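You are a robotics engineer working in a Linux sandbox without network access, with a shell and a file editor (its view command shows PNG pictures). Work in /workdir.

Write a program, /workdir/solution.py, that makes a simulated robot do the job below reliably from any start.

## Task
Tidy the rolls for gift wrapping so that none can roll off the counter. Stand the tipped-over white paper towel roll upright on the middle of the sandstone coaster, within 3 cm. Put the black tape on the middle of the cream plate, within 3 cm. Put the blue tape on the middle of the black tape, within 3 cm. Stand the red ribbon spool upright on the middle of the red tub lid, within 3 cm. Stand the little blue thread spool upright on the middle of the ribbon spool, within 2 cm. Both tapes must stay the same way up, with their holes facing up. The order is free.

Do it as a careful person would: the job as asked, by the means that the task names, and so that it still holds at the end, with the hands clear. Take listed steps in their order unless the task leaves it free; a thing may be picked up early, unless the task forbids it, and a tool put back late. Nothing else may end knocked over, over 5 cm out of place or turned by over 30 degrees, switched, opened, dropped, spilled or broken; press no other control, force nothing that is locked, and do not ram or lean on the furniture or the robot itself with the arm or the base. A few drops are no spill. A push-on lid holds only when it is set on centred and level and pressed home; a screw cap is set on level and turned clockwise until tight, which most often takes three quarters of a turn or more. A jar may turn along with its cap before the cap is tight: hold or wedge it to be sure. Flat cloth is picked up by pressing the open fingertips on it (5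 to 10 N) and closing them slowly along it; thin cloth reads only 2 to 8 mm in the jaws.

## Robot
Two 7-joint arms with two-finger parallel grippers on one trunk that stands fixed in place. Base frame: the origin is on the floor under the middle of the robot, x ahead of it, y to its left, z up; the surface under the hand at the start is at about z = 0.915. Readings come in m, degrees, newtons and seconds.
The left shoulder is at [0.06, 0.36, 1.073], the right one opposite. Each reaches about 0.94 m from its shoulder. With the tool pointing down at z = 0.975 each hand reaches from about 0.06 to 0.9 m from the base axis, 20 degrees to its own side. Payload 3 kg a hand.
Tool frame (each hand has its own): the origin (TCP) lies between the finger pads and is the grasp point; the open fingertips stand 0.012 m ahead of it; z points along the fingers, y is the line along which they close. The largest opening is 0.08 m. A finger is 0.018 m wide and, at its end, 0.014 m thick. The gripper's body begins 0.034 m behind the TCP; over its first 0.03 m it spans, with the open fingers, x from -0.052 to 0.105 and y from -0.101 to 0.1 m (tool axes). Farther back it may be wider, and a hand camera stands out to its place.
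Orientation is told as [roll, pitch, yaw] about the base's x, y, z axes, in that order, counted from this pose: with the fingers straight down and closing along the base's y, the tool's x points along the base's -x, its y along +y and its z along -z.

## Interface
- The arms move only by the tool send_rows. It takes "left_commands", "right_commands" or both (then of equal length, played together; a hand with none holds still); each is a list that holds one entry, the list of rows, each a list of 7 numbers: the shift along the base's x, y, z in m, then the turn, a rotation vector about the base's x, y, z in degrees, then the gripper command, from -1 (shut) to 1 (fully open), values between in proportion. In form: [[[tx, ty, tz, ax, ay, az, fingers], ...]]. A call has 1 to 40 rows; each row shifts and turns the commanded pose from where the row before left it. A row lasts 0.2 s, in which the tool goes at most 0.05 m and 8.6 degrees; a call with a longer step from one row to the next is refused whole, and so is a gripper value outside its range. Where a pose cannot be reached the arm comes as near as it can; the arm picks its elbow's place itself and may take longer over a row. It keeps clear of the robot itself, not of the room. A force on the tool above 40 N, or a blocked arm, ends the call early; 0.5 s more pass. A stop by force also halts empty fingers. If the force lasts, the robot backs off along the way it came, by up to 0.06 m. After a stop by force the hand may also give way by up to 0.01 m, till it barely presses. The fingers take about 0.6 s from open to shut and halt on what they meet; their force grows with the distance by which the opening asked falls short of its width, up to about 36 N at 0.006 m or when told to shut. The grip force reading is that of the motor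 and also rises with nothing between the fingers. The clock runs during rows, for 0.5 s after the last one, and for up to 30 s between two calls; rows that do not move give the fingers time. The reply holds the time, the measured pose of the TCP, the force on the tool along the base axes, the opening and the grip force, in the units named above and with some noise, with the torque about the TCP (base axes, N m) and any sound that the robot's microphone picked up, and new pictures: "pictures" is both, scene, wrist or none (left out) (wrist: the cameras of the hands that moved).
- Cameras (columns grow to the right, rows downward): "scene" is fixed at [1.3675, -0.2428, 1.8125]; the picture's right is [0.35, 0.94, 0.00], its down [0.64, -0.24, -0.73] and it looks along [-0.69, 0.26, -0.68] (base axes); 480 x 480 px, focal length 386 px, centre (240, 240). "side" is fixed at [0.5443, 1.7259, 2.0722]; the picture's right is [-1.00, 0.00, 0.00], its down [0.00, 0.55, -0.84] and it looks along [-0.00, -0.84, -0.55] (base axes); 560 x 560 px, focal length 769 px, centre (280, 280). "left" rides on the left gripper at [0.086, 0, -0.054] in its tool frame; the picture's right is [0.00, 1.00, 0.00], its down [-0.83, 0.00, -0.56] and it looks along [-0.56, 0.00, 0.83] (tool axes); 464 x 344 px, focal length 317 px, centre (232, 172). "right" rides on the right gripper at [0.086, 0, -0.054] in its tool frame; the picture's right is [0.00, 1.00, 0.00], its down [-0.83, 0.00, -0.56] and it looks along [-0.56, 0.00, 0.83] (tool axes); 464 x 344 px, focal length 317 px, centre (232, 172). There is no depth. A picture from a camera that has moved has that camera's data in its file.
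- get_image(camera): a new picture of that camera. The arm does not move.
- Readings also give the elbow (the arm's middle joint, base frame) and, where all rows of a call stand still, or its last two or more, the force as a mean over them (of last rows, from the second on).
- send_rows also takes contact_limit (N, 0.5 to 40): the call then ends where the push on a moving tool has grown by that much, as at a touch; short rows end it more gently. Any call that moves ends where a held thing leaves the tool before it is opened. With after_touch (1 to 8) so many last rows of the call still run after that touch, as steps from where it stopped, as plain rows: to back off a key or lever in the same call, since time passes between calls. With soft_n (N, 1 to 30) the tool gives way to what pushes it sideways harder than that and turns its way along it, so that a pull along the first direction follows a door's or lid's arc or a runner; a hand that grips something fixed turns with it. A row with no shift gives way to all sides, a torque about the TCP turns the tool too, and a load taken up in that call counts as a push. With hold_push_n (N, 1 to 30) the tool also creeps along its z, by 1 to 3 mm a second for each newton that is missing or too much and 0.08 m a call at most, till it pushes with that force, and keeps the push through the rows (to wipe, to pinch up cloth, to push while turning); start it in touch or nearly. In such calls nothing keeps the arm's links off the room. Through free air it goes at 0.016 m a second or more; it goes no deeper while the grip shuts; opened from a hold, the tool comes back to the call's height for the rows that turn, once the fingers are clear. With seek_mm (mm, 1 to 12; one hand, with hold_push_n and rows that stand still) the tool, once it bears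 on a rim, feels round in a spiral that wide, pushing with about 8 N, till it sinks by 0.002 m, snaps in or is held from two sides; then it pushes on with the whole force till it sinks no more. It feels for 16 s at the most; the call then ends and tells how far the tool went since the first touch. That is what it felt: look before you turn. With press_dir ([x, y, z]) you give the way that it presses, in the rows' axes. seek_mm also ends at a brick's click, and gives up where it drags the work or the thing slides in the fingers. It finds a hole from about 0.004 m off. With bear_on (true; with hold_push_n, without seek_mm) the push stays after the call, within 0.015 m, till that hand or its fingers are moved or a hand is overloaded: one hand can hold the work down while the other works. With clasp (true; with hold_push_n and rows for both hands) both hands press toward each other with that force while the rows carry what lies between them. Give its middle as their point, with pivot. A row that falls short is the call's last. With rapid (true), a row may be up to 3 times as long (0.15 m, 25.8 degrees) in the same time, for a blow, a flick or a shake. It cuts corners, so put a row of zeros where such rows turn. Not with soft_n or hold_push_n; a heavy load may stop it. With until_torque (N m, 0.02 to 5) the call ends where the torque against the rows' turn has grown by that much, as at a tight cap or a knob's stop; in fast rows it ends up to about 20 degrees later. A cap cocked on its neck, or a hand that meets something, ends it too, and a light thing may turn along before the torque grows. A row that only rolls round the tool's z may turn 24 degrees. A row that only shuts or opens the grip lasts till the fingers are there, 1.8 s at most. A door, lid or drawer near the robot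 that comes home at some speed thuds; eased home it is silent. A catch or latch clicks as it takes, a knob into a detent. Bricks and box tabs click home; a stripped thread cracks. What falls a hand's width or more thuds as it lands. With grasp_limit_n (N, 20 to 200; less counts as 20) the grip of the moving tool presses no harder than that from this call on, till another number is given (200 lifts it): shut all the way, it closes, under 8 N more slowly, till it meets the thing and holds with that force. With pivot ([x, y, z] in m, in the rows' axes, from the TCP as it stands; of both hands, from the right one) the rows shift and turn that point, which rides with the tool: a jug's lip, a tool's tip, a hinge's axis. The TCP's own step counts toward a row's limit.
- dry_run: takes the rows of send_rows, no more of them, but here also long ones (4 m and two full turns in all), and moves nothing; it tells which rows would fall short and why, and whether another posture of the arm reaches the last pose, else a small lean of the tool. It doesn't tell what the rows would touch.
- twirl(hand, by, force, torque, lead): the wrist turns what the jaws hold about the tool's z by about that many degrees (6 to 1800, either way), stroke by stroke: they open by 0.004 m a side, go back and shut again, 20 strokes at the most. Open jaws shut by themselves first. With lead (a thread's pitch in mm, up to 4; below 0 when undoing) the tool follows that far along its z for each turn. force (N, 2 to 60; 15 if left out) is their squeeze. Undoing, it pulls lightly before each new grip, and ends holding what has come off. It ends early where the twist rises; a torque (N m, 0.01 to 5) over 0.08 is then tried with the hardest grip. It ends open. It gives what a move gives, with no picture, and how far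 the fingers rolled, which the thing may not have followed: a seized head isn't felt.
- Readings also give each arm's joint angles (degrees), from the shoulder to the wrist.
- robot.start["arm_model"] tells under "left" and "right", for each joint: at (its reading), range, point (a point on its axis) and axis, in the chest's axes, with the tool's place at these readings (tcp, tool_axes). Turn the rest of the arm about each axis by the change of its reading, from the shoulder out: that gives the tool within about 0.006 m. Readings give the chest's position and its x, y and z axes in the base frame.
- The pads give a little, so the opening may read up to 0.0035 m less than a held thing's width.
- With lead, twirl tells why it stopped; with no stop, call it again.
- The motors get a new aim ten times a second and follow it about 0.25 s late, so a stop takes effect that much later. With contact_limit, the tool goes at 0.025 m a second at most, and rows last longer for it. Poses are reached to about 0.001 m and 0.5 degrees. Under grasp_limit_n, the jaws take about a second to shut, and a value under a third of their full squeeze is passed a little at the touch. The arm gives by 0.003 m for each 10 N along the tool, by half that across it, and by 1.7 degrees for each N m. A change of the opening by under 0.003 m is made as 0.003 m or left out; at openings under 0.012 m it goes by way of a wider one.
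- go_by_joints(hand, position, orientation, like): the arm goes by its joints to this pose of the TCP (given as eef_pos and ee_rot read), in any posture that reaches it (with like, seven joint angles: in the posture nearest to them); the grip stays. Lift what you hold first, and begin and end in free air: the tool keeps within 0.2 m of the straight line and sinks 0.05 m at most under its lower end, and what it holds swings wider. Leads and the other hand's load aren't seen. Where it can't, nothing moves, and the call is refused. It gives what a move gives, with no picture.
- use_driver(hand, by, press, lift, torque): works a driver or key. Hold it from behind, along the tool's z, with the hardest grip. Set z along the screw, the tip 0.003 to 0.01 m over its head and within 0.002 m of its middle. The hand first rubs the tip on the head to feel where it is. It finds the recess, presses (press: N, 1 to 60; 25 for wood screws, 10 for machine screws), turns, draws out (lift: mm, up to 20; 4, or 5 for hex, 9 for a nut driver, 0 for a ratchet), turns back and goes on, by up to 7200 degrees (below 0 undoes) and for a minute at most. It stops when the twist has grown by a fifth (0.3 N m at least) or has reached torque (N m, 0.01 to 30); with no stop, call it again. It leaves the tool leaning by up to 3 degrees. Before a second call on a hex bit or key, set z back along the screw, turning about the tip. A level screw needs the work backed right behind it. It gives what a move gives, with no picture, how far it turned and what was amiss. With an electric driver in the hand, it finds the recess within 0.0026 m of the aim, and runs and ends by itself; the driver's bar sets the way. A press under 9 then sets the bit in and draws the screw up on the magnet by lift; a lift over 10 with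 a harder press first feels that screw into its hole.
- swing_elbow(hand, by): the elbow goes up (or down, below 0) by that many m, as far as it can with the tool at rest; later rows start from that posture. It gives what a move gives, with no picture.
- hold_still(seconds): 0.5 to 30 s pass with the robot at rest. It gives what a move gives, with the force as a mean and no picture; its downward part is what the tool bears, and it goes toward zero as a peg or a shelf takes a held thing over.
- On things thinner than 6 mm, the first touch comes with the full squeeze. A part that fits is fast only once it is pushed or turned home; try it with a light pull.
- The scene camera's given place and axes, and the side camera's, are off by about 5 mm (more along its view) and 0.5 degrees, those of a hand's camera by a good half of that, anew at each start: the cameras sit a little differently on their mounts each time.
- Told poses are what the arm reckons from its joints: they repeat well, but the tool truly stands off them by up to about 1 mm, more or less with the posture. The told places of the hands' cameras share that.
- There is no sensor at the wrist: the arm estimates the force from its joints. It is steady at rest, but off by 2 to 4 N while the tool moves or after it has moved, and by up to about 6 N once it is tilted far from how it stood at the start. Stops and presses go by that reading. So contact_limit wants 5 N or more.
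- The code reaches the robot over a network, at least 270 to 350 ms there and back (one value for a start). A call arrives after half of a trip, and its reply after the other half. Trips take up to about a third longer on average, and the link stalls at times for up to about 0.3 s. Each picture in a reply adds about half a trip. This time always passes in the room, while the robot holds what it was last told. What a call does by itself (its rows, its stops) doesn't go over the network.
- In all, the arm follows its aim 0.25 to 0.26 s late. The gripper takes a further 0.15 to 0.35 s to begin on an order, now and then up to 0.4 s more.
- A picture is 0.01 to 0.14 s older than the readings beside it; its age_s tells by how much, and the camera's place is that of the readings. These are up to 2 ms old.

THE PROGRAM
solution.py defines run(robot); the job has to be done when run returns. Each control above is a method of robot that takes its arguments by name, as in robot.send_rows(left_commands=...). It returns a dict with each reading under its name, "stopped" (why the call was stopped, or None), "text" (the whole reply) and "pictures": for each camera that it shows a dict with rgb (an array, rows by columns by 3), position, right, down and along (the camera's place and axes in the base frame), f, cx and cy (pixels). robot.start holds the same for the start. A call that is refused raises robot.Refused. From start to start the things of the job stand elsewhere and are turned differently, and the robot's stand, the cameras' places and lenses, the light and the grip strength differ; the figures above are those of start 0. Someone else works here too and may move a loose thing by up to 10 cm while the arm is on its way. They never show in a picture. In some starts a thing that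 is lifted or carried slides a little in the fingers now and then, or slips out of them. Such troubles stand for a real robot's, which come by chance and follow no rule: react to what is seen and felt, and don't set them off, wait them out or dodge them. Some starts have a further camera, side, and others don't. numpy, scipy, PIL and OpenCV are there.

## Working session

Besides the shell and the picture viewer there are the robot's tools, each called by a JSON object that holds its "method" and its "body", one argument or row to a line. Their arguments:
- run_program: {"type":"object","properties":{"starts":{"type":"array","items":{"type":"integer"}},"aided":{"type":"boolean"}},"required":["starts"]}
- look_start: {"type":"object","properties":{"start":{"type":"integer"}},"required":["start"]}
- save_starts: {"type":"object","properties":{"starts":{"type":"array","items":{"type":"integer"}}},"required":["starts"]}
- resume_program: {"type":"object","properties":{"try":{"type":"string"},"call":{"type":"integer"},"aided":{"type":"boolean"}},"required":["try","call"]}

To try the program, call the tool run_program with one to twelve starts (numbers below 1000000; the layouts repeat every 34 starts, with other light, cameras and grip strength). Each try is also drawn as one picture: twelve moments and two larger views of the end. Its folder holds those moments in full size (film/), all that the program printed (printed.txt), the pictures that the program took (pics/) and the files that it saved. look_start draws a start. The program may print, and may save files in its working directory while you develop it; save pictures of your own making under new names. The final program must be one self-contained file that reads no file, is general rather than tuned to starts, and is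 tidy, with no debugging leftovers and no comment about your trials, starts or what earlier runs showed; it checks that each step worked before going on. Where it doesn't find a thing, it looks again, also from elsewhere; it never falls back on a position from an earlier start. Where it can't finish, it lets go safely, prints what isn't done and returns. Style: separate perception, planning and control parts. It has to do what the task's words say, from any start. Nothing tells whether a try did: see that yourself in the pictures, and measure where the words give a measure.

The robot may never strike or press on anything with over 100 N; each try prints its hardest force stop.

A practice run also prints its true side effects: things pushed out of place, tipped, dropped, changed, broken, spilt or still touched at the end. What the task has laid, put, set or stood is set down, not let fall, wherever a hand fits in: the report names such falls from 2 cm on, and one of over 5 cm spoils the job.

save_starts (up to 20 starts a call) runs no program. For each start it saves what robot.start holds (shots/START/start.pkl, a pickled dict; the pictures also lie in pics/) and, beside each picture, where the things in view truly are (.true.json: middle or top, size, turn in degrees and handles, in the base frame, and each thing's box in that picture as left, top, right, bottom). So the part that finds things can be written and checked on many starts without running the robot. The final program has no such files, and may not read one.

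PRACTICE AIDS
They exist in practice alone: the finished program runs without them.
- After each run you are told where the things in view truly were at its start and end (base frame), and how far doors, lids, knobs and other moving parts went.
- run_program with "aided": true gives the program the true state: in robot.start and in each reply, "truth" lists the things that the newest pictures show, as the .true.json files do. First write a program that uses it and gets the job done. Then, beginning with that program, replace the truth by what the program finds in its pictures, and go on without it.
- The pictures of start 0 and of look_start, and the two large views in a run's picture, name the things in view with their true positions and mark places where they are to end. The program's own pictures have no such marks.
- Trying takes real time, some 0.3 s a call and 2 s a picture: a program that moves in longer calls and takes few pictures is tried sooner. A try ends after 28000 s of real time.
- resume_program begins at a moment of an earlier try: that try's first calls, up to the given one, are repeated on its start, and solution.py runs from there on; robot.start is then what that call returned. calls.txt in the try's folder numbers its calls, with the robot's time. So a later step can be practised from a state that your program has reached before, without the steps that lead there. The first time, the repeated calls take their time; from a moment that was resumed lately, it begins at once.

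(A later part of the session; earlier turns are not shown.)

```bash
cd /workdir && cat src/f_plan.py
```

```text
# ======================================================================================
# Planning: grasps, set-downs, routes and viewpoints
# ======================================================================================

YAWS = [turn(UP, yaw) for yaw in range(0, 360, 15)]
USUAL_WAYS = 8.    # what two plain routes cost
TIGHT = 55.        # what a grasp costs that may brush against something
LIFT = 0.05
SAG = 0.033        # how far a load can slide down in the jaws and still hang in them


@dataclass(frozen=True, eq=False)
class Grasp:
    """A pose in which the jaws can shut on a thing, and from how far back they look at it first.

    At full `stretch` of the arm, the lift has to retrace the way in which the hand came.
    """
    pose: Pose
    cost: float
    look_from: float = 0.10
    pause_at: float = 0.045
    stretch: float = 0.

    def back(self, by):
        return backed(self.pose, by)

    def lifted(self):
        return self.pose.shifted(LIFT * (UP - self.stretch * self.pose.R[:, 2] * [1, 1, 0]))

    def following(self, before, after):
        """The same grasp on a thing that has shifted or, lying, has turned a little."""
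        angle = (bearing(after.axis) - bearing(before.axis) + 90) % 180 - 90 if before.lean > 55 else 0.
        spin = turn(UP, angle)
        place = after.centre + spin @ (self.pose.p - before.centre)
        return replace(self, pose=Pose(place, spin @ self.pose.R))


def clear_opening(kind):
    """How wide the jaws open to come to a thing or to leave it."""
    return 0.054 if kind.core else min(FULL_OPENING, 2 * kind.radius + 0.03)


def backed(pose, by):
    return pose.shifted(-by * pose.R[:, 2])


def likeness(a, b):
    """How nearly the palm takes up the same room in two poses, from 0 to 1."""
    first, second = (pose.to_base([[0, -0.1, -0.06], [0, 0.1, -0.06]]) for pose in (a, b))
    return max(0., 1 - min(np.linalg.norm(first - second), np.linalg.norm(first - second[::-1])) / 0.12)


def tool_axes(closing, down, tilt):
    """Axes that close along one direction and point along another, tilted to raise the camera."""
    return np.c_[np.cross(closing, down), closing, down] @ turn([0, 1, 0], tilt)


def grasps_of(thing, shoulder):
    """A tape is pinched by its wall; the spools and the roll are taken across their bodies."""
    kind = thing.kind
    axis = thing.axis * (1 if thing.axis[2] >= 0 else -1)
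    if thing.lean < 55:
        a, b = across(axis)
        rays = [np.cos(angle) * a + np.sin(angle) * b for angle in np.radians(range(0, 360, 20))]
        if kind.core:
            grip = thing.centre + axis * 0.005
            return [Grasp(Pose(grip + ray * (kind.radius - 0.0095), tool_axes(side * ray, -axis, tilt)),
                          abs(tilt) / 12)
                    for ray in rays for side in (-1, 1) for tilt in (-15, 0, 20)]
        # A spool's end would catch on the pads' upper edge if it were taken less deeply.
        grip = thing.centre + axis * (kind.height / 2 - 0.022 if kind is ROLL else 0.0025)
        return [Grasp(Pose(grip, tool_axes(ray, -axis, tilt)), abs(tilt) / 25)
                for ray in rays for tilt in (-20, -10, 0, 12, 24, 34) + (44,) * (kind is THREAD)]
    if kind.core:
        return []
    closing = unit(np.cross(axis, UP))
    down = np.cross(axis, closing)
    if kind is ROLL:
        grasps = []
        for side, tilt, along in itertools.product((-1, 1), range(-12, 13, 6), np.linspace(-0.1, 0.1, 11)):
            pose = Pose(thing.centre + along * axis - 0.006 * down, tool_axes(side * closing, down, tilt))
            stretch = ramp(gap(pose.p, shoulder), 0.78, 0.84)
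            cost = abs(tilt) / 12 + (along / 0.04) ** 2 + 20 * (abs(along) > 0.09)
            grasps.append(Grasp(pose, cost, 0.17 - 0.09 * stretch, 0.06, stretch))
        return grasps
    turns = [(tool_axes(side * closing, down, tilt), along) for side in (-1, 1)
             for tilt in (-34, -28, -20, -10, 20, 35, 45) for along in (-0.006, 0, 0.006)]
    turns += [(tool_axes(side * axis, down, tilt), 0) for side in (-1, 1) for tilt in (-20, 0, 20, 35)]
    return [Grasp(Pose(thing.centre + along * axis - 0.22 * kind.radius * R[:, 2], R), abs(along) / 0.002,
                  0.10, 0.03 + kind.radius) for R, along in turns]


def hooks_of(tape):
    """Paths on which the shut fingers dip into a tape's hole, draw it along the counter and leave it."""
    paths = []
    for angle, side, tilt in itertools.product(range(0, 360, 15), (-1, 1), (-22, 0, 25, 38)):
        ray = heading(angle)
        R = tool_axes(side * np.cross(UP, ray), -UP, tilt)
        inside = Pose(tape.seat + ray * (tape.kind.core - 0.022) + 0.005 * R[:, 2], R)
        if R[:, 2] @ ray < 0.01:
            out = inside.shifted(0.08 * ray)
            paths.append([backed(inside, 0.06), inside, out, backed(out, 0.06)])
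    return paths


def cheapest(costs, sorts, count, alike):
    """The indices of so many of the cheapest options that are not barred, few of them of one sort."""
    kept, taken = [], collections.Counter()
    for k in np.argsort(costs):
        taken[sorts[k]] += 1
        if costs[k] < BARRED and taken[sorts[k]] <= alike:
            kept.append(k)
    return kept[:count]


def rested_on(pose, load, seat, axis=None):
    """The pose in which the load rests on the seat, with its axis turned the shortest way.

    Unless an axis is given, the load stands or lies, whichever it is nearer to.
    """
    now = pose.R @ load.axis
    if axis is None:
        axis = unit(now * (UP if load.out_of_tool(pose).lean < 55 else 1 - UP))
    lever = np.cross(now, axis)
    R = turn(unit(lever), np.degrees(np.arctan2(np.linalg.norm(lever), now @ axis))) @ pose.R
    return Pose(seat + UP * replace(load, axis=axis).half_height - R @ load.centre, R)


def set_downs(pose, load, seat, as_it_is=False):
    """The poses in which a load can be let go: upright, or else lying if it lies in the jaws."""
    axes = [None] if as_it_is or load.out_of_tool(pose).lean < 55 else [UP, -UP]
    options = [rested_on(pose, load, seat, axis) for axis in axes]
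    return [Pose(seat + spin @ (option.p - seat), spin @ option.R)
            for option in options if option.R[2, 2] < 0.25 for spin in YAWS]


def ways_between(start, goal, laden):
    """Paths that rise, pass a waypoint between start and goal, and come down again."""
    shift, swing = start.step_to(goal)
    angle, aside = np.linalg.norm(swing), np.cross(UP, unit(shift * [1, 1, 0]))
    turned = [angle / 2] + ([angle / 2 - 180] + [0.] * laden) * int(angle > 50)
    late = 1 - 0.2 / (gap(start.p, goal.p) + 1e-6)
    parts = (0.5, late) if laden and shift[2] > 0.03 and late > 0.55 else (0.5,)
    low, high = sorted((start.p[2], goal.p[2]))
    paths = []
    for floor, rise, detour, by, part in itertools.product(
            (low, high), (0., 0.04, 0.09, 0.15, 0.22, 0.3), (0., -0.1, 0.1, -0.22, 0.22), turned, parts):
        level = floor + rise
        first, last = (pose.at_height(max(level, pose.p[2])) for pose in (start, goal))
        middle = start.p + part * shift + detour * aside
        middle[2] = level if laden else (first.p[2] + last.p[2]) / 2
        firsts = [first] + [start.shifted(UP * 0.03)] * int(laden and level > start.p[2] + 0.08)
        waypoint = Pose(middle, turn(unit(swing), by) @ start.R)
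        paths += [[start, first, waypoint, last, goal] for first in firsts]
    return paths


def facing(hand, point):
    """Poses high over the counter in which this hand's camera looks at the point."""
    for x, y, z in itertools.product(np.arange(0.28, 0.9, 0.12), np.arange(-0.16, 0.72, 0.12), (1.36, 1.48)):
        eye = np.array([x, SIDE[hand] * y, z])
        ray = unit(point - eye)
        for roll in range(0, 360, 60):
            R = tool_axes(turn(ray, roll) @ unit(np.cross(UP, ray) + [0, 1e-6, 0]), ray, CAMERA_LEAN)
            if R[2, 2] < -0.75 and np.linalg.norm(point - eye) < 0.9:
                yield Pose(eye - R @ CAMERA_PLACE, R)


def surface(load):
    """Points on a held thing, in the tool frame."""
    rims = load.rims(count=8)
    parts = np.linspace(0, 1, 2 + int(load.kind.height / 0.06))
    return np.concatenate([rims[:8] + part * (rims[8:] - rims[:8]) for part in parts])


def along_paths(paths, steps):
    """Places and tool axes along paths (equally long lists of poses), so many for each leg."""
    P = np.array([[pose.p for pose in path] for path in paths])
    R = np.array([[pose.R for pose in path] for path in paths])
    places, turns = [], []
    for leg, count in enumerate(steps):
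        swing = Rotation.from_matrix(R[:, leg + 1] @ R[:, leg].swapaxes(1, 2)).as_rotvec()
        for part in np.arange(1, count + 1) / count:
            places.append(P[:, leg] + part * (P[:, leg + 1] - P[:, leg]))
            turns.append(Rotation.from_rotvec(part * swing).as_matrix() @ R[:, leg])
    return np.stack(places, axis=1), np.stack(turns, axis=1)


@dataclass(frozen=True, eq=False)
class Plan:
    """How one hand takes a thing and where it lets go of it."""
    cost: float
    hand: str
    grasp: Grasp
    release: Pose


class Planner:
    """Chooses among ways to move by playing them through on the arms' models."""

    def __init__(self, rig, clutter, things):
        self.rig, self.clutter, self.things = rig, clutter, things
        self.failed_grasps = []

    def crowding(self, hand, points, radii, ignore=()):
        """The cost of having these balls (any shape by balls by 3) near to anything."""
        room = self.clutter.distance(points) - radii
        cost = closeness(room, 0.035, 6, -0.022) + 3000 * np.clip(0.006 - room.min(axis=-1), 0, 0.03)
        cost += closeness(points[..., 2] - COUNTER_Z - radii, 0.012, 1, -0.001)
        gaps = [(distance_from(thing, points) - radii).min(axis=-1)
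                for thing in [*self.things.values(), self.rig.held(other(hand))]
                if thing and thing.kind not in ignore]
        cost += closeness(np.stack(gaps, axis=-1), 0.025, 5, -0.002) if gaps else 0
        return cost + near_arm(points, radii, *self.rig.balls(other(hand)))

    def danger_below(self, points, goal):
        """How bad it would be if a load slipped here: over clutter, other things or the edge."""
        over_edge = ramp(self.clutter.relief.front - points[..., 0], -0.02, 0.02)
        danger = (self.clutter.height(points) > 0.03) + 2 * over_edge
        for thing in self.things.values():
            if gap(thing.centre, goal) > thing.kind.radius:
                danger += distance_from(thing, points * [1, 1, 0] + UP * thing.centre[2]) < 0.01
        return danger

    def floor_under(self, thing):
        """The height of the highest seat under the thing's middle."""
        return max((base.seat[2] for base in self.things.values()
                    if base.kind is not thing.kind and gap(base.centre, thing.centre) < base.kind.radius),
                   default=COUNTER_Z)

    def posture_cost(self, hand, q, opening, ignore=()):
        """The cost of the arm's being in these postures (any shape by 7)."""
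        arm, flat = self.rig.arms[hand], q.reshape(-1, 7)
        parts = [self.crowding(hand, *arm.balls(part, opening), ignore)
                 for part in np.array_split(flat, len(flat) // 1500 + 1)]
        return np.concatenate(parts).reshape(q.shape[:-1]) + arm.strain(q)

    def reach(self, hand, q, paths, steps, checked, opening, ignore=()):
        """The end postures of paths, and their cost by the last `checked` steps.

        The way there is left to `route`, which may also turn the wrist the other way round.
        """
        arm = self.rig.arms[hand]
        start = np.broadcast_to(q, (len(paths), 7))
        postures, misses = arm.follow(start, *along_paths(paths, steps))
        low, high = arm.limits[6]
        rolled = postures[:, -checked:].copy()
        rolled[..., 6] -= 2 * np.pi * np.round((rolled[:, -1:, 6] - (low + high) / 2) / (2 * np.pi))
        postures[..., 6] = (low + high) / 2
        cost = (np.minimum(0.5 * arm.strain(postures).max(axis=1), 25)
                + BARRED * (misses[:, -checked:].max(axis=1) > 0.003)
                + 0.4 * np.linalg.norm(rolled[:, -1] - start, axis=1))
        hopeful = cost < max(BARRED / 2, cost.min() + 1)
        cost[hopeful] += self.posture_cost(hand, rolled[hopeful], opening, ignore).max(axis=1)
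        cost[~hopeful] += BARRED
        return rolled, cost

    def route(self, hand, goal, opening, load=None, start=None, q=None):
        """The cheapest way to a pose: (cost, waypoints, end posture). A load is carried low."""
        start = start or self.rig.pose(hand)
        q = self.rig.posture(hand) if q is None else q
        paths, ignore = ways_between(start, goal, bool(load)), (load.kind,) if load else ()
        places, turns = along_paths([[start] + path for path in paths], (1, 3, 9, 9, 3))
        postures, misses = self.rig.arms[hand].follow(np.tile(q, (len(paths), 1)), places, turns)
        costs = self.posture_cost(hand, postures, opening, ignore) + BARRED * (misses > 0.006)
        lengths = np.linalg.norm(np.diff(places, axis=1), axis=2)
        total = 2 * lengths.sum(axis=1) + 0.3 * np.linalg.norm(np.diff(postures, axis=1), axis=2).sum(axis=1)
        if load:
            points = places[:, :, None] + surface(load) @ turns.swapaxes(2, 3)
            costs += self.crowding(hand, points, 0.003, ignore)
            costs += np.minimum(self.crowding(hand, points - SAG * UP, 0, ignore), 30)
            danger = self.danger_below(points, goal.to_base(load.centre))
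            fall = points[..., 2].min(axis=2) - COUNTER_Z + 0.15 * (danger.max(axis=2) + danger.mean(axis=2))
            total += 40 * np.sum(fall[:, 1:] * (lengths + 0.005), axis=1)
        # Where the hand is now cannot be helped: at first, only what gets worse counts.
        costs = np.maximum(costs - costs[:, :1] * np.interp(np.arange(costs.shape[1]), (7, 9), (1, 0)), 0)
        total += costs.max(axis=1) + costs.mean(axis=1)
        best = np.argmin(total)
        return total[best], paths[best][1:], postures[best, -1]

    def retreat(self, hand, by):
        """Where an empty hand can draw back to by about this much, or None."""
        pose = self.rig.pose(hand)
        inward = unit(self.rig.arms[hand].shoulder - pose.p)
        goals = [backed(pose, by), backed(pose, by / 2).shifted(UP * by), pose.shifted(UP * by),
                 pose.shifted((UP / 2 + inward) * by)]
        _, costs = self.reach(hand, self.rig.posture(hand), [[pose, goal] for goal in goals], (2,), 2,
                              self.rig.opening(hand))
        return goals[np.argmin(costs + [0, 2, 4, 3])] if costs.min() < BARRED else None

    def releases(self, hand, grips, seat, opening, as_it_is):
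        """For (pose, posture, load) in `grips`, rows of (cost, index of the grip, release)."""
        options = [(index, release) for index, (pose, _, load) in enumerate(grips)
                   for release in set_downs(pose, load, seat, as_it_is)]
        if not options:
            return []
        paths = [[grips[index][0], release.shifted(UP * LIFT), release, backed(release, 0.08)]
                 for index, release in options]
        starts = np.array([grips[index][1] for index, _ in options])
        _, costs = self.reach(hand, starts, paths, (8, 1, 2), 4, opening, (grips[0][2].kind,))
        return [(cost, *option) for cost, option in zip(costs, options)]

    def best_release(self, hand, seat, as_it_is=False):
        """Where to let go of what the hand holds: (cost, release, waypoints to just above it)."""
        load = self.rig.loads[hand]
        options = self.releases(hand, [(self.rig.pose(hand), self.rig.posture(hand), load)], seat,
                                clear_opening(load.kind), as_it_is)
        tried = [(2 * BARRED, None, None)]
        for cost, _, release in sorted(options, key=lambda option: option[0])[:5]:
            way_cost, way, _ = self.route(hand, release.shifted(UP * LIFT), self.rig.opening(hand), load)
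            tried.append((cost + way_cost, release, way))
        return min(tried, key=lambda option: option[0])

    def plans(self, hand, thing, seat, as_it_is):
        """This hand's pairs of a grasp and a release, costed without the ways to and between them."""
        grasps = grasps_of(thing, self.rig.arms[hand].shoulder)
        if not grasps:
            return
        start, q, opening = self.rig.pose(hand), self.rig.posture(hand), clear_opening(thing.kind)
        paths = [[start, grasp.back(grasp.look_from), grasp.back(grasp.pause_at), grasp.pose, grasp.lifted()]
                 for grasp in grasps]
        postures, costs = self.reach(hand, q, paths, (10, 1, 1, 1), 4, opening, (thing.kind,))
        failed = [pose for place, pose in self.failed_grasps if gap(place, thing.centre) < 0.02]
        costs += [grasp.cost + 80 * sum(likeness(grasp.pose, pose) for pose in failed) for grasp in grasps]
        loads = [thing.into_tool(grasp.pose) for grasp in grasps]
        holds = [tuple(np.round(np.r_[load.centre, load.axis], 3)) for load in loads]
        kept = cheapest(costs, holds, 60, 9)
        grips = [(paths[k][-1], postures[k, -1], loads[k]) for k in kept]
        for cost, index, release in self.releases(hand, grips, seat, opening, as_it_is):
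            grasp = replace(grasps[kept[index]], cost=costs[kept[index]])
            top_heavy = max(0., seat[2] + thing.kind.height / 2 - release.p[2]) / 0.01
            yield Plan(cost + grasp.cost + top_heavy, hand, grasp, release)

    def transfer(self, thing, seat, as_it_is=False):
        """The best plan for taking a thing and standing it on the seat, or None."""
        options = [plan for hand in HANDS for plan in self.plans(hand, thing, seat, as_it_is)]
        best, least = None, BARRED
        for k in cheapest([plan.cost for plan in options], [plan.grasp for plan in options], 10, 2):
            plan = options[k]
            if plan.cost + USUAL_WAYS < least and (cost := plan.cost + self.ways_cost(plan, thing)) < least:
                best, least = replace(plan, cost=cost), cost
        return best

    def ways_cost(self, plan, thing):
        """The cost of a plan's two routes: to the thing, and with it to its place."""
        grasp, hand = plan.grasp, plan.hand
        above, raised = grasp.back(grasp.look_from), grasp.lifted()
        cost, _, q = self.route(hand, above, clear_opening(thing.kind))
        down_and_up = along_paths([[above, grasp.pose, raised]], (3, 1))
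        q = self.rig.arms[hand].follow(q[None], *down_and_up)[0][0, -1]
        opening, load = 0. if thing.kind.core else 2 * thing.kind.radius, thing.into_tool(grasp.pose)
        return cost + self.route(hand, plan.release.shifted(UP * LIFT), opening, load, raised, q)[0]

    def way_out(self, tape):
        """The best hand and path for drawing a tape out of a corner, or None."""
        if not tape.kind.core or tape.lean > 10 or self.floor_under(tape) > COUNTER_Z:
            return None
        paths, options = hooks_of(tape), []
        rims = np.array([tape.rims() + path[2].p - path[1].p + 0.015 * UP for path in paths])
        for hand in HANDS:
            whole = [[self.rig.pose(hand)] + path for path in paths]
            _, costs = self.reach(hand, self.rig.posture(hand), whole, (10, 1, 2, 1), 5, 0., (tape.kind,))
            costs += 2 * self.crowding(hand, rims, 0., (tape.kind,))
            costs += BARRED * (rims[..., 0].min(axis=1) < self.clutter.relief.front)
            options.append((costs.min(), hand, paths[np.argmin(costs)]))
        cost, hand, path = min(options, key=lambda option: option[0])
        return (hand, path) if cost < 2 * TIGHT else None

    def viewpoint(self, hand, target, seen_from=()):
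        """A pose from which this hand's camera sees the target, or None.

        It leaves the other hand room to draw back, and keeps away from places tried before.
        """
        poses = list(facing(hand, target.centre))
        if not poses:
            return None
        paths = [[self.rig.pose(hand), pose] for pose in poses]
        ends, cost = self.reach(hand, self.rig.posture(hand), paths, (10,), 1, FULL_OPENING)
        eyes = np.array([pose.to_base(CAMERA_PLACE) for pose in poses])
        rims = target.rims(count=6)
        sight = rims + np.linspace(0.12, 0.9, 16)[:, None, None] * (eyes[:, None, None] - rims)
        hidden = self.clutter.distance(sight) < -0.01
        centres, sizes = self.rig.balls(other(hand))
        cost += near_arm(*self.rig.arms[hand].balls(ends[:, 0], FULL_OPENING),
                         centres - 0.1 * self.rig.pose(other(hand)).R[:, 2], sizes)
        for centre, size in zip(centres, sizes):
            hidden |= dot(sight - centre, sight - centre) < size ** 2
        distances = np.linalg.norm(eyes - target.centre, axis=1)
        slants = np.linalg.norm((eyes - target.centre)[:, :2], axis=1) / distances
        cost += 25 * hidden.any(axis=1).mean(axis=1) + 15 * distances + 20 * np.maximum(0, 0.35 - slants)
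        for origin in seen_from:
            cost += 80 * np.maximum(0, 0.3 - np.linalg.norm(eyes - origin, axis=1))
        return next((poses[k] for k in np.argsort(cost)[:4]
                     if cost[k] < BARRED and self.route(hand, poses[k], FULL_OPENING)[0] < BARRED), None)

    def free_spots(self, kind, near):
        """A few places on the open counter where a thing can be stood for a while, best first."""
        relief = self.clutter.relief
        inland = ndimage.distance_transform_edt(ndimage.binary_closing(relief.counter)) * relief.grid.cell
        spots = relief.grid.place(np.argwhere(inland > kind.radius + 0.02))
        spots = np.c_[spots, np.full(len(spots), COUNTER_Z)]
        raised = spots + 0.02 * UP
        gaps = [distance_from(thing, raised) for thing in self.things.values() if thing.kind is not kind]
        room = np.min(gaps + [self.clutter.distance(raised) - 0.03], axis=0) - kind.radius
        cost = (np.linalg.norm(spots - near, axis=1) + 4 * np.maximum(0, 0.08 - room)
                + 2 * np.maximum(0, spots[:, 0] - 0.65) + BARRED * (room < 0.02))
        chosen = []
        while len(chosen) < 3 and len(cost) and cost.min() < BARRED:
            chosen.append(spots[np.argmin(cost)])
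            cost[np.linalg.norm(spots - chosen[-1], axis=1) < 0.12] = BARRED
        return chosen
```

```bash
cd /workdir && cat src/g_rig.py src/d_relief.py; cat rp.py dev.py t_inhand.py
```

```text
# ======================================================================================
# Control: moving the arms and the jaws
# ======================================================================================

class Setback(Exception):
    """A step did not work out; the job looks again and starts the step anew."""


class Rig:
    """The robot, with its last readings and what each hand holds (in its tool frame)."""
    FREE, LADEN, CAREFUL = (0.04, 7.), (0.026, 5.5), (0.015, 3.)

    def __init__(self, robot):
        self.robot, self.reading = robot, robot.start
        chest = np.array(robot.start['chest position']), np.array(robot.start['chest axes'])
        self.arms = {hand: Arm(robot.start['arm_model'][hand], *chest) for hand in HANDS}
        self.jaws = dict.fromkeys(HANDS, FULL_OPENING)
        self.loads = dict.fromkeys(HANDS)

    def pose(self, hand):
        return Pose.from_reading(self.reading[f'{hand}_eef_pos'], self.reading[f'{hand}_ee_rot'])

    def posture(self, hand):
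        return np.radians(self.reading[f'{hand}_joint angles'])

    def opening(self, hand):
        return self.reading[f'{hand}_grip_width']

    def held(self, hand):
        """What this hand holds, in the base frame, or None."""
        return self.loads[hand] and self.loads[hand].out_of_tool(self.pose(hand))

    def balls(self, hand):
        (centres,), radii = self.arms[hand].balls(self.posture(hand)[None], self.opening(hand))
        return centres, radii

    def row(self, hand, shift=(0, 0, 0), swing=(0, 0, 0)):
        return [float(value) for value in (*shift, *swing, 2 * self.jaws[hand] / FULL_OPENING - 1)]

    def rows(self, hand, waypoints, pace, least=0):
        rows = []
        for a, b in zip([self.pose(hand)] + waypoints, waypoints):
            shift, swing = a.step_to(b)
            need = max(np.linalg.norm(shift) / pace[0], np.linalg.norm(swing) / pace[1])
            count = max(least, int(np.ceil(need)) if need > 0.01 else 0)
            rows += [self.row(hand, shift / count, swing / count) for _ in range(count)]
        return rows

    def send(self, commands, **options):
        """Play rows for one hand or both. Returns why they were stopped, or None."""
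        for first in range(0, max(map(len, commands.values())), 40):
            call = {f'{hand}_commands': [rows[first:first + 40]] for hand, rows in commands.items()}
            self.reading = self.robot.send_rows(**call, **options)
            if self.reading['stopped']:
                return self.reading['stopped']
        return None

    def move(self, hand, waypoints, pace=None):
        """Move through free air, and make sure of having arrived with the load still in hand."""
        pace = pace or (self.LADEN if self.loads[hand] else self.FREE)
        stopped = self.send({hand: self.rows(hand, waypoints, pace)})
        self.check_load(hand)
        shift, swing = self.pose(hand).step_to(waypoints[-1])
        if stopped or np.linalg.norm(shift) > 0.015 or np.linalg.norm(swing) > 6:
            raise Setback(f'the {hand} hand did not arrive ({stopped or "out of reach"})')

    def move_both(self, goals):
        count = max(len(self.rows(hand, [goal], self.FREE)) for hand, goal in goals.items())
        return self.send({hand: self.rows(hand, [goal], self.FREE, count) for hand, goal in goals.items()})

    def feel(self, hand, goal, force):
        """Move gently to the goal or to a touch. Returns whether it was a touch."""
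        stopped = self.send({hand: self.rows(hand, [goal], (0.004, 2.))}, contact_limit=force)
        self.check_load(hand)
        return bool(stopped)

    def ease_in(self, hand, goal):
        """Move gently to the goal. Returns False if something is in the way."""
        return not self.feel(hand, goal, 8) or np.linalg.norm(self.pose(hand).p - goal.p) < 0.005

    def set_jaws(self, hand, opening):
        self.jaws[hand] = opening
        self.send({hand: [self.row(hand)]})

    def fits(self, hand, load):
        """Whether the jaws stand as far apart as this load is wide between them."""
        kind = load.kind
        width = kind.radius - kind.core + 0.003 if kind.core else 2 * (kind.wound_radius or kind.radius)
        width = kind.height if abs(load.axis[1]) > 0.7 else width
        return -0.3 * width - 0.002 < self.opening(hand) - width < 0.007

    def is_empty(self, hand):
        return self.opening(hand) < 0.004

    def check_load(self, hand):
        load = self.loads[hand]
        if load and ('left the tool' in str(self.reading['stopped']) or self.is_empty(hand)):
            raise Setback(f'the {load.kind.name} slipped')

    def raise_elbow(self, hand):
        try:
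            self.reading = self.robot.swing_elbow(hand=hand, by=0.3)
        except self.robot.Refused:
            pass


# ======================================================================================
# Perception: everything else that stands on the counter
# ======================================================================================

def disc(radius):
    return cv2.getStructuringElement(cv2.MORPH_ELLIPSE, (2 * radius + 1,) * 2)


def bare_counter(shots, grid):
    """For each shot, the cells in which it sees the same speckles as a shot from elsewhere."""
    flats, covers = zip(*(speckles(shot, grid, COUNTER_Z) for shot in shots))
    flats = [np.tanh(flat / (0.7 * flat[cover].std() + 1e-6)) for flat, cover in zip(flats, covers)]

    def around(image):
        return cv2.GaussianBlur(image, (0, 0), 2.5)
    strengths = [np.sqrt(around(flat * flat) + 0.02) for flat in flats]
    agreed = np.zeros((len(shots),) + grid.shape, np.uint8)
    for a, b in itertools.combinations(range(len(shots)), 2):
        if gap(shots[a].origin, shots[b].origin) > 0.11:
            same = (around(flats[a] * flats[b]) > 0.7 * strengths[a] * strengths[b]) & covers[a] & covers[b]
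            agreed[[a, b]] |= cv2.morphologyEx(same.astype(np.uint8), cv2.MORPH_OPEN, disc(4))
    for mask in agreed:
        _, labels, stats, _ = cv2.connectedComponentsWithStats(mask)
        mask[stats[labels, cv2.CC_STAT_AREA] * grid.cell ** 2 < 0.007] = 0
    return agreed


def footprint(things, grid):
    covered = np.zeros(grid.shape, np.uint8)
    for thing in things:
        corners = np.round(grid.index(thing.rims(0.01))[:, ::-1]).astype(np.int32)
        cv2.fillConvexPoly(covered, cv2.convexHull(corners), 1)
    return covered > 0


def flat_paper(shots, grid, roll):
    """The cells that look white from nearly everywhere and adjoin the roll's cells."""
    white = sum(shot.from_above(shot.colours['white'] * shot.usable, grid, COUNTER_Z) > 128
                for shot in shots)
    views = sum(shot.from_above(shot.usable * np.uint8(255), grid, COUNTER_Z) > 128 for shot in shots)
    return ndimage.binary_propagation(roll, mask=(white >= 3) & (white >= 0.6 * views))


class Relief:
    """How high things may stand on each cell, apart from the things of the job.

    The room along a ray that ends on bare counter is empty. All that is left over counts as
    taken, so that clear glass is kept clear of as well.
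    """
    TALLEST = 0.30

    def __init__(self, shots, things):
        fine, self.grid = Grid(0.003), Grid(0.01)
        rises = np.arange(0, self.TALLEST, 0.01, dtype=np.float32)
        empty = np.zeros((len(rises),) + self.grid.shape, bool)
        for shot, mask in zip(shots, bare_counter(shots, fine)):
            ends = shot.into_picture(cv2.erode(mask, disc(2)) * np.uint8(255), fine, COUNTER_Z)
            empty |= np.array([shot.from_above(ends, self.grid, COUNTER_Z + rise) > 200 for rise in rises])

        known = footprint(things, self.grid)
        paper = flat_paper([shot for shot in shots if shot.camera in HANDS], self.grid,
                           footprint([thing for thing in things if thing.kind is ROLL], self.grid))
        self.counter = (empty[0] | known) & ~paper
        front = int(np.percentile(self.counter.argmax(axis=0)[self.counter.any(axis=0)], 40))
        self.front = self.grid.place((front, 0))[0]
        unknown = ~ndimage.binary_dilation(known | paper)
        unknown[:front + 3] = False

        # Columns that reach down to the counter, then what overhangs round them.
        columns = np.where(empty.any(axis=0), rises[empty.argmax(axis=0)], rises[-1]) * unknown
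        columns = cv2.morphologyEx(columns, cv2.MORPH_OPEN, disc(2))
        taken = ~empty & (rises[:, None, None] < cv2.dilate(columns, disc(5)))
        heights = (taken * (rises[:, None, None] + 0.01)).max(axis=0) * ~known
        # Slanting rays leave a pointed roof over each tall thing, which is cut down.
        self.heights = np.maximum(cv2.morphologyEx(heights, cv2.MORPH_OPEN, disc(4)),
                                  heights - np.clip(heights - 0.11, 0, 0.05))
"""Offline helpers on logged runs: rebuild the program's state at a logged perception or planning call."""
import pickle,glob,numpy as np,cv2,sys,warnings
from viz import save,tile
import sol as S
from sol import *
import os
NEW=os.environ.get('NEW')
np.set_printoptions(precision=3,suppress=True,linewidth=200)
warnings.filterwarnings('ignore',message='Gimbal')
KINDS={k.name:k for k in (ROLL,COASTER,BLACK_TAPE,BLUE_TAPE,PLATE,RIBBON,THREAD,LID)}
TN={ROLL:'paper towel roll',COASTER:'sandstone coaster',BLACK_TAPE:'duct tape',BLUE_TAPE:'masking tape',PLATE:'side plate',RIBBON:'ribbon spool',THREAD:'thread spool',LID:'food tub lid'}
def ang(p): return Rotation.from_matrix(p.R @ TOOL_DOWN).as_euler('xyz', degrees=True)
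class Run:
    class Refused(Exception): pass
    def __init__(s,run,st):
        s.d=f'runs/{run}_start{st}'; s.L=[]
        with open(s.d+'/log.pkl','rb') as f:
            while True:
                try: s.L.append(pickle.load(f))
                except EOFError: break
        s.calls={e[0]:e for e in s.L if e[1] not in('state','setup')}
        s.states=[e for e in s.L if e[1]=='state']
        s.start=s.reply(0); s.job=Job(s); j=s.job
        su=[e[3] for e in s.L if e[1]=='setup']
        if su:
            su=su[0]; j.cameras.mounts,j.cameras.counter=su['mounts'],su['counter']
            R=Relief.__new__(Relief); vars(R).update(su['relief']); R.grid=Grid(0.01); s.relief=R
            if NEW and os.path.exists(s.d+'/relief.pkl'): vars(R).update(pickle.load(open(s.d+'/relief.pkl','rb')))
    def planner(s):
        if not s.job.planner: s.job.planner=Planner(s.job.rig,Clutter(s.relief),s.job.things)
        return s.job.planner
    def reply(s,n):
        r=dict(s.calls[n][3]); P={}
        for c,p in r.get('pictures',{}).items():
            im=cv2.imdecode(p['rgb'],1)
            P[c]=dict(p,rgb=np.ascontiguousarray(im[...,::-1]))
        r['pictures']=P; return r
    def at(s,n):
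        while n not in s.calls or s.calls[n][1]=='get_image': n-=1
        s.job.rig.reading=s.calls[n][3]
    def truth(s,n):
        T={}
        for k in range(n+1):
            tr=s.calls[k][3].get('truth') if k in s.calls else None
            tr=tr['things'] if isinstance(tr,dict) else tr
            for t in tr or []: T[t['name']]=t
        return T
    def get_image(s,camera): return s.reply(s._n)
    def shot(s,n,raw=False):
        s.at(n); s._n=n; c=s.calls[n][2]['camera']
        sh=s.job.cameras.raw(c) if raw else s.job.cameras.take_one(c); sh.n=n; return sh
    def un(s,x):
        if isinstance(x,list): return [s.un(y) for y in x]
        if isinstance(x,tuple) and x and isinstance(x[0],str):
            if x[0]=='K': return KINDS[x[1]]
            if x[0]=='T': return Thing(KINDS[x[1]],*x[2:])
            if x[0]=='S': return s.shot(x[1])
            if x[0]=='P': return Pose(*x[1:])
        return x
    def load(s,e):
        n,_,name,st=e; j=s.job
        args=s.un(st['args']); kw={k:s.un(v) for k,v in st['kw'].items()}; s.at(n)
        j.things.clear(); j.things.update({t.kind:t for t in s.un(st['things'])})
        j.rig.loads={h:s.un(l) for h,l in st['loads'].items()}
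        return args,kw
    def state(s,n,name,k=0):
        return s.load([e for e in s.states if e[0]==n and e[2]==name][k])
def overlay(sh,things=(),mask=True):
    im=sh.rgb.copy()
    if mask: im[sh.usable==0]=im[sh.usable==0]//4*3+np.uint8([60,0,0])
    for t,col in zip(things,[(0,255,0),(255,0,255),(0,255,255),(255,255,0)]*3):
        if t:
          for p in sh.project(t.rims(count=24)): cv2.circle(im,tuple(np.clip(p,-999,999).astype(int).tolist()),1,col,-1)
    return im


# ---- development logging ----
import pickle as _pk, time as _time, traceback as _tb, resource as _rs, warnings as _w
_w.filterwarnings('ignore',message='Gimbal')
_F=open('log.txt','w',buffering=1)
_TN={ROLL:'paper towel roll',COASTER:'sandstone coaster',BLACK_TAPE:'duct tape',BLUE_TAPE:'masking tape',PLATE:'side plate',RIBBON:'ribbon spool',THREAD:'thread spool',LID:'food tub lid'}
_TRUE={}; _NOW=[0.,0]
np.set_printoptions(precision=1,suppress=True,linewidth=220)
def _say(*a): print('%6.1f'%_NOW[0],*a,file=_F)
def _dump(*x):
    with open('log.pkl','ab') as f: _pk.dump(x,f)
def _ang(p): return Rotation.from_matrix(p.R @ TOOL_DOWN).as_euler('xyz', degrees=True)
def _v(x,k=1000): return '('+' '.join('%.0f'%(k*y) for y in x)+')'
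class _Robot:
    def __init__(s,r): s._r=r; s.start=r.start; s.Refused=r.Refused; s.n=0; s.note('start',{},r.start)
    def note(s,name,k,r):
        _NOW[:]=r.get('time_s',_NOW[0]),s.n
        tr=r.get('truth'); tr=tr['things'] if isinstance(tr,dict) else tr
        for t in tr or []: _TRUE[t['name']]=t
        q=dict(r); q.pop('text',None)
        q['pictures']={c:dict(p,rgb=cv2.imencode('.jpg',p['rgb'][...,::-1],[1,92])[1]) for c,p in r.get('pictures',{}).items()}
        _dump(s.n,name,k,q)
    def __getattr__(s,name):
        def call(**k):
            s.n+=1
            try: r=getattr(s._r,name)(**k)
            except s.Refused as e: _say('  #%d REFUSED'%s.n,name,e); raise
            s.note(name,k,r)
            if name!='get_image':
                hs=[h for h in HANDS if h+'_commands' in k] or [k.get('hand') or 'left']
                h=hs[0]
                _say('  #%d'%s.n,name[:4],''.join(x[0] for x in hs),len(k.get(h+'_commands',[[]])[0]),_v(r[h+'_eef_pos']),_v(r[h+'_ee_rot'],1),'q',_v(r[h+'_joint angles'],1),'F',_v(r[h+'_force'],1),'w %.1f/%.0f'%(r[h+'_grip_width']*1000,r[h+'_grasp_force']),(r['stopped'] or '')[:70],*[l for l in r.get('text','').split('\n') if 'sound' in l.lower()])
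            return r
        return call
def _d(x):
    if isinstance(x,Kind): return x.name
    if isinstance(x,Step): return x.kind.name
    if isinstance(x,Thing):
        t=_TRUE.get(_TN[x.kind]); e=' err%s t%s'%(_v(x.centre-t['centre']),t.get('tilt')) if t else ''
        return '<%s %s l%.0f b%.0f q%.2f w%.2f%s>'%(x.kind.name,_v(x.centre),x.lean,bearing(x.axis),x.quality,x.weight,e)
    if isinstance(x,Plan): return '<plan %.0f %s g%s%s r%s%s>'%(x.cost,x.hand,_v(x.grasp.pose.p),_v(_ang(x.grasp.pose),1),_v(x.release.p),_v(_ang(x.release),1))
    if isinstance(x,Pose): return '<%s%s>'%(_v(x.p),_v(_ang(x),1))
    if isinstance(x,Shot): return x.camera[:2]+str(x.n)
    if isinstance(x,(list,tuple)): return '['+' '.join(_d(y) for y in x[:4])+']'
    if isinstance(x,np.ndarray): return _v(np.degrees(x),1) if x.shape==(7,) else _v(x)
    if isinstance(x,float): return '%.2f'%x
    return str(x)[:30] if isinstance(x,(str,bool,int,type(None))) else ''
def _plain(x):
    if isinstance(x,Kind): return ('K',x.name)
    if isinstance(x,Thing): return ('T',x.kind.name,x.centre,x.axis,x.spin,x.quality,x.weight)
    if isinstance(x,Shot): return ('S',x.n)
    if isinstance(x,Pose): return ('P',x.p,x.R)
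    if isinstance(x,(list,tuple)): return [_plain(y) for y in x]
    return x
_JOB=[]
def _wrap(cls,name,pre=False):
    f=getattr(cls,name)
    def g(self,*a,**k):
        if pre: name=='rest' or _say(name,*map(_d,a))
        else:
            j=_JOB[0]; _dump(_NOW[1],'state',name,dict(args=_plain(a),kw={q:_plain(v) for q,v in k.items()},things=_plain(list(j.things.values())),loads={h:_plain(l) for h,l in j.rig.loads.items()}))
        t=_time.process_time()
        try: r=f(self,*a,**k)
        except Setback as e:
            if not hasattr(e,'said'): _say('SETBACK in',name,e); e.said=1
            raise
        except Exception as e:
            if not hasattr(e,'said'): _say('EXC',_tb.format_exc()); e.said=1
            raise
        if not pre:
            shown=r.out_of_tool(self.rig.pose(a[0])) if name=='in_hand' and r else r
            if name=='confirm': shown=[a[0] not in self.lost,self.things[a[0]]]
            if name=='best_release': shown=r[:2]; a=a[:1]
            _say(' ',name,*[_d(x) if not isinstance(x,Thing) else x.kind.name for x in a[:2]],'->',_d(shown),'%.1fs'%(_time.process_time()-t))
        return r
    setattr(cls,name,g)
for _n in ('attempt','pick','line_up','set_down','put_aside','lower_anywhere','let_go','find_again','inspect','move_aside','survey','rest','give_up_load','draw_out'): _wrap(Job,_n,True)
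for _n in ('find','track','in_hand','look_closely','confirm'): _wrap(Scene,_n)
for _n in ('transfer','best_release','viewpoint'): _wrap(Planner,_n)
def _patch():
    raw,init,survey=Cameras.raw,Job.__init__,Job.survey
    def r(self,c):
        s=raw(self,c); s.n=_NOW[1]; return s
    def i(self,robot): init(self,robot); _JOB[:]=[self]
    def sv(self):
        survey(self); R=self.planner.clutter.relief
        _dump(_NOW[1],'setup','',dict(mounts=self.cameras.mounts,counter=self.cameras.counter,relief={k:v for k,v in vars(R).items() if k!='grid'}))
    Cameras.raw,Job.__init__,Job.survey=r,i,sv
_patch()
_run=run
def run(robot):
    try: _run(_Robot(robot))
    except Exception: _say(_tb.format_exc()); raise
    finally: _say('end; MB',_rs.getrusage(0).ru_maxrss//1024,'cpu',_time.process_time())
from rp import *
import time
for st in range(13,23):
    r=Run('007',st)
    for e in [e for e in r.states if e[2]=='in_hand'][:1]:
        (hand,shots),_=r.load(e); j=r.job; L=j.rig.loads[hand]; out=[]
        t=time.time()
        for tilt,slide in ((0,0),(8,0),(-15,0.02),(40,0),(0,-0.04)):
            T=turn([0,1,0],tilt); j.rig.loads[hand]=replace(L,centre=T@(L.centre+slide*L.axis),axis=T@L.axis)
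            f=j.scene.in_hand(hand,shots); d=j.scene.dbg
            out.append('%s %.2f>%.2f t%.0f s%.0f d%.0f'%('Y' if f else '-',d[0],d[1],d[2]+tilt,1000*(d[3]+slide),1000*d[4]))
        print(st,len(shots),' | '.join(out),'%.1fs'%((time.time()-t)/5))
```

```bash
cd /workdir && grep -h "in_hand" runs/*/log.txt | grep -v "> None" | wc -l; grep "in_hand" runs/*/log.txt | grep -v "> None" | cut -c1-220; echo; grep -h "in_hand" runs/*/log.txt | wc -l; echo; grep -n "slipped" runs/*/log.txt | cut -c1-150
```

```text
18
runs/006_start1/log.txt: 582.0   in_hand right [left right scene side] -> <paper towel roll [-25.5  -0.1   5.7] lean90 b0 q0.67 w1.13 err[ -744.5   218.9 -1081.3] tilt179> 0.1s
runs/006_start1/log.txt: 651.9   in_hand right [left right scene side] -> <paper towel roll [-20.3   0.8  93.2] lean2 b-172 q0.62 w0.76 err[-739.3  217.8 -999.8] tilt179> 0.2s
runs/006_start3/log.txt: 403.5   in_hand right [left right scene side] -> <paper towel roll [69.6 -1.  22.5] lean78 b180 q0.48 w0.60 err[ -651.4   239.  -1066.5] tilt179> 0.1s
runs/007_start14/log.txt: 290.1   in_hand right [le155 ri156 sc157 si158] -> <paper towel roll (501 -181 1091) l0 b-157 q0.56 w0.71 err(1 -0 -2) t180> 0.1s
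runs/007_start15/log.txt: 287.0   in_hand right [le154 ri155 sc156 si157] -> <paper towel roll (672 -239 1085) l0 b103 q0.86 w0.86 err(0 -1 -4) t180> 0.1s
runs/007_start16/log.txt: 327.4   in_hand right [le175 ri176 sc177 si178] -> <paper towel roll (534 -165 1090) l1 b139 q0.94 w0.94 err(2 -0 -4) t180> 0.1s
runs/007_start17/log.txt: 278.2   in_hand right [le138 ri139 sc140 si141] -> <paper towel roll (555 -330 1093) l2 b69 q0.48 w0.80 err(4 7 6) t180> 0.2s
runs/007_start21/log.txt: 291.4   in_hand right [le156 ri157 sc158 si159] -> <paper towel roll (509 -469 1099) l2 b126 q0.64 w0.95 err(-1 2 2) t0> 0.1s
runs/007_start22/log.txt: 632.7   in_hand right [le350 ri351 sc352 si353] -> <paper towel roll (687 -232 1093) l0 b-161 q0.45 w0.37 err(2 0 -1) t0> 0.2s
runs/008_start17/log.txt: 292.9   in_hand right [le158 ri159 sc160 si161] -> <paper towel roll (561 -322 1104) l6 b-117 q1.00 w0.00 err(-0 1 -3) t173> 0.3s
runs/008_start26/log.txt: 375.1   in_hand right [le190 ri191 sc192 si193] -> <paper towel roll (563 -85 1114) l6 b-102 q1.00 w0.00 err(1 4 4) t173> 0.2s
runs/009_start31/log.txt: 306.8   in_hand right [le158 ri159 sc160 si161] -> <paper towel roll (623 -191 1123) l3 b33 q1.00 w0.00 err(-0 -0 10) t180> 0.2s
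runs/009_start39/log.txt: 506.8   in_hand right [le245 ri246 sc247 si248] -> <paper towel roll (522 -187 1112) l0 b81 q1.00 w0.00 err(3 7 -1) t179> 0.2s
runs/012_start57/log.txt: 327.2   in_hand right [le170 ri171 sc172 si173] -> <paper towel roll (712 -306 1115) l9 b-163 q1.00 w0.00 err(-2 0 7) t171> 0.2s
runs/017_start133/log.txt: 357.0   in_hand right [le175 ri176 sc177 si178] -> <paper towel roll (537 -241 1196) l60 b-149 q1.00 w0.00 err(-84 -50 87) t179> 0.2s
runs/017_start133/log.txt: 380.5   in_hand right [le184 ri185 sc186 si187] -> <paper towel roll (441 -312 1109) l36 b-119 q1.00 w0.00 err(-23 -42 132) t101> 0.2s
runs/017_start133/log.txt: 385.8   in_hand right [le189 ri190 sc191 si192] -> <paper towel roll (466 -266 1117) l3 b-122 q1.00 w0.00 err(15 28 145) t81> 0.2s
runs/017_start133/log.txt: 389.1   in_hand right [le194 ri195 sc196 si197] -> <paper towel roll (487 -230 1131) l12 b60 q1.00 w0.00 err(35 63 169) t85> 0.2s

87

runs/006_start1/log.txt:188: 315.2 SETBACK in line_up the black tape slipped
runs/006_start1/log.txt:189: 315.2 SETBACK in attempt the black tape slipped
runs/006_start3/log.txt:129: 194.6 SETBACK in line_up the black tape slipped
runs/006_start3/log.txt:130: 194.6 SETBACK in attempt the black tape slipped
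runs/007_start17/log.txt:66: 121.6 SETBACK in line_up the blue tape slipped
runs/007_start17/log.txt:128: 216.4 SETBACK in line_up the ribbon spool slipped
runs/007_start18/log.txt:36:  69.8 SETBACK in line_up the black tape slipped
runs/007_start22/log.txt:50:  99.9 SETBACK in put_aside the black tape slipped
runs/008_start23/log.txt:64: 131.7 SETBACK in pick the blue tape slipped
runs/008_start23/log.txt:188: 355.2 SETBACK in line_up the paper towel roll slipped
runs/008_start26/log.txt:64: 125.7 SETBACK in pick the blue tape slipped
runs/008_start27/log.txt:34:  75.8 SETBACK in pick the black tape slipped
runs/009_start32/log.txt:155: 300.4 SETBACK in line_up the paper towel roll slipped
runs/012_start47/log.txt:66: 127.9 SETBACK in line_up the blue tape slipped
runs/012_start47/log.txt:94: 165.6 SETBACK in pick the blue tape slipped
runs/013_start124/log.txt:66: 130.8 SETBACK in line_up the blue tape slipped
runs/013_start124/log.txt:97: 174.7 SETBACK in line_up the blue tape slipped
runs/017_start129/log.txt:97: 195.9 SETBACK in line_up the ribbon spool slipped
```

```bash
cd /workdir && awk '/#16[0-9] /{f=1} f' runs/017_start133/log.txt | head -50 | cut -c1-230; cat runs/017_start133/printed.txt; ls runs/017_start133 | head -20
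```

```text
 310.8   #160 swin l 0 (400 520 1360) (0 10 -0) q (-10 -20 -9 94 -7 115 -21) F (1 -1 0) w 59.4/0 
 310.8   transfer paper towel roll (622 -190 922) -> <plan 12 right g(819 -427 956)(0 -6 -14) r(617 -193 1062)(-0 84 -149)> 7.1s
 310.8 pick right paper towel roll 
 321.9   #161 send r 12 (801 -424 1126) (0 -6 -14) q (1 34 -9 64 5 76 7) F (0 -0 -2) w 79.9/0 
 321.9   track paper towel roll [ri162 sc163 si164] -> <paper towel roll (819 -427 950) l90 b166 q0.87 w1.13 err(0 1 -1) t90> 0.4s
 326.8   #165 send r 8 (814 -425 1015) (-0 -6 -14) q (1 39 -9 72 5 64 7) F (0 -1 -1) w 79.9/0 
 326.8   track paper towel roll [ri166 sc167 si168] -> <paper towel roll (819 -427 950) l90 b166 q0.85 w0.99 err(0 1 -1) t90> 0.4s
 329.6   #169 send r 1 (815 -425 1007) (-0 -6 -14) q (1 39 -9 73 5 63 7) F (1 -1 -1) w 79.9/0 
 333.0   #170 send r 13 (820 -426 958) (-0 -6 -14) q (2 42 -10 75 7 57 6) F (0 -1 -2) w 79.9/0 
 334.7   #171 send r 1 (820 -427 957) (0 -6 -14) q (2 43 -10 74 7 58 5) F (1 -1 -2) w 54.4/30 
 336.3   #172 send r 4 (819 -427 1006) (0 -6 -14) q (2 40 -10 72 6 63 6) F (0 0 -3) w 54.4/30 
 336.3 line_up right coaster
 336.3   best_release right -> [7.27 <(616 -193 1062)(3 84 -147)>] 6.5s
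 350.1   #173 send r 32 (615 -195 1112) (5 84 -145) q (6 -9 8 139 152 37 22) F (0 2 -1) w 54.4/31 
 350.1   viewpoint left coaster -> <(695 -58 1284)(23 20 178)> 0.3s
 357.0   #174 send l 28 (694 -59 1284) (22 20 178) q (24 25 11 63 6 65 -155) F (-0 0 1) w 59.4/0 
 357.0   in_hand right [le175 ri176 sc177 si178] -> <paper towel roll (537 -241 1196) l60 b-149 q1.00 w0.00 err(-84 -50 87) t179> 0.2s
 361.7   #179 send r 13 (682 -156 1053) (177 77 28) q (5 13 9 132 162 69 8) F (2 4 -2) w 54.4/30 stopped in row 9 (right hand): the force on the tool passed its limit 
 361.7 SETBACK in line_up the right hand did not arrive (stopped in row 9 (right hand): the force on the tool passed its limit at 93 N (the readings are from after the stop); the commanded pose is now the measured one)
 362.7   #180 send r 1 (682 -156 1053) (177 77 28) q (5 13 9 132 162 69 8) F (0 3 -3) w 54.4/30 
 362.7 put_aside right
 369.3   #181 send l 28 (400 520 1360) (-0 10 0) q (-10 -20 -9 94 -7 115 -21) F (2 -0 2) w 59.4/0 
 370.4   #182 swin l 0 (400 520 1360) (-0 10 0) q (-10 -20 -9 94 -7 115 -21) F (3 0 2) w 59.4/0 
 370.4   best_release right -> [7.41 <(457 -284 935)(0 24 -119)>] 5.4s
 380.5   #183 send r 19 (456 -284 984) (0 24 -119) q (-5 -23 13 159 44 36 92) F (1 1 1) w 54.4/30 
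 380.5   in_hand right [le184 ri185 sc186 si187] -> <paper towel roll (441 -312 1109) l36 b-119 q1.00 w0.00 err(-23 -42 132) t101> 0.2s
 385.8   #188 send r 12 (447 -302 985) (0 -12 -119) q (-41 -26 53 148 13 56 119) F (-1 1 -0) w 54.4/31 
 385.8   in_hand right [le189 ri190 sc191 si192] -> <paper towel roll (466 -266 1117) l3 b-122 q1.00 w0.00 err(15 28 145) t81> 0.2s
 389.1   #193 send r 2 (447 -301 974) (0 -15 -119) q (-48 -27 61 148 13 57 119) F (0 -0 -1) w 54.0/30 
 389.1   in_hand right [le194 ri195 sc196 si197] -> <paper towel roll (487 -230 1131) l12 b60 q1.00 w0.00 err(35 63 169) t85> 0.2s
 392.8   #198 send r 4 (450 -302 954) (1 -6 -119) q (-48 -27 60 152 25 48 110) F (0 -1 -1) w 54.4/31 stopped in row 4 (right hand): the force on the tool passed its limit 
 392.8 SETBACK in put_aside the right hand did not arrive (stopped in row 4 (right hand): the force on the tool passed its limit at 112 N (the readings are from after the stop); the commanded pose is now the measured one)
 393.8   #199 send r 1 (450 -302 954) (1 -6 -119) q (-48 -27 60 152 25 48 110) F (1 -1 -2) w 54.4/31 
 393.8 lower_anywhere right
 395.0   #200 send r 23 (450 -302 954) (1 -6 -119) q (-48 -27 60 152 25 48 110) F (1 -1 -3) w 54.4/31 stopped in row 2 (right hand): the force on the tool changed by as muc
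 395.0 let_go right <paper towel roll (475 -253 1122) l2 b71 q1.00 w0.00 err(21 41 171) t90>
 396.8   #201 send r 1 (450 -302 954) (1 -6 -119) q (-48 -27 60 152 25 48 110) F (1 -1 -3) w 79.9/0 
 397.8   #202 send r 1 (451 -300 968) (1 -6 -119) q (-46 -29 58 151 25 51 109) F (1 -1 -4) w 79.9/0 
 399.4   #203 send r 4 (452 -296 1013) (1 -6 -119) q (-44 -34 53 148 25 59 109) F (0 -0 -3) w 79.9/0 
 399.4 attempt paper towel roll
 399.4 find_again paper towel roll
 399.4   viewpoint right paper towel roll -> <(422 -260 1281)(20 22 -86)> 0.2s
 403.9   #204 send r 17 (422 -260 1281) (20 22 -86) q (-27 -50 20 134 41 81 76) F (1 -0 -1) w 79.9/0 
 403.9   viewpoint right paper towel roll -> <(423 -464 1337)(0 -19 76)> 0.2s
 410.3   #206 send r 24 (425 -464 1336) (0 -19 76) q (6 -29 -22 108 9 100 -88) F (0 0 -1) w 79.9/0 
 410.3   find paper towel roll [ri205 ri207] -> <paper towel roll (453 -292 950) l90 b62 q1.00 w1.42 err(-0 1 -1) t90> 0.3s
 410.3   look_closely paper towel roll [ri205 ri207] -> None 0.1s
 414.5   #208 send r 12 (399 -520 1360) (0 10 -0) q (-12 -20 -8 94 -6 114 -21) F (1 -0 -3) w 79.9/0 
 415.6   #209 swin r 0 (400 -520 1360) (0 10 0) q (-12 -20 -8 94 -6 114 -21) F (1 -0 -3) w 79.9/0 
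 415.6   transfer paper towel roll (622 -190 922) -> <plan 11 right g(462 -274 956)(-0 6 62) r(617 -193 1082)(0 -84 32)> 10.9s
66 s: the black tape is not where it was
362 s: the right hand did not arrive (stopped in row 9 (right hand): the force on the tool passed its limit at 93 N (the readings are from after the stop); the commanded pose is now the measured one)
393 s: the right hand did not arrive (stopped in row 4 (right hand): the force on the tool passed its limit at 112 N (the readings are from after the stop); the commanded pose is now the measured one)
Done: the black tape upright on the middle of the plate
Done: the blue tape upright on the middle of the black tape
Done: the ribbon spool upright on the middle of the tub lid
Done: the thread spool upright on the middle of the ribbon spool
Done: the paper towel roll upright on the middle of the coaster
calls.txt
film
film.png
log.pkl
log.txt
pics
printed.txt
solution.py
```

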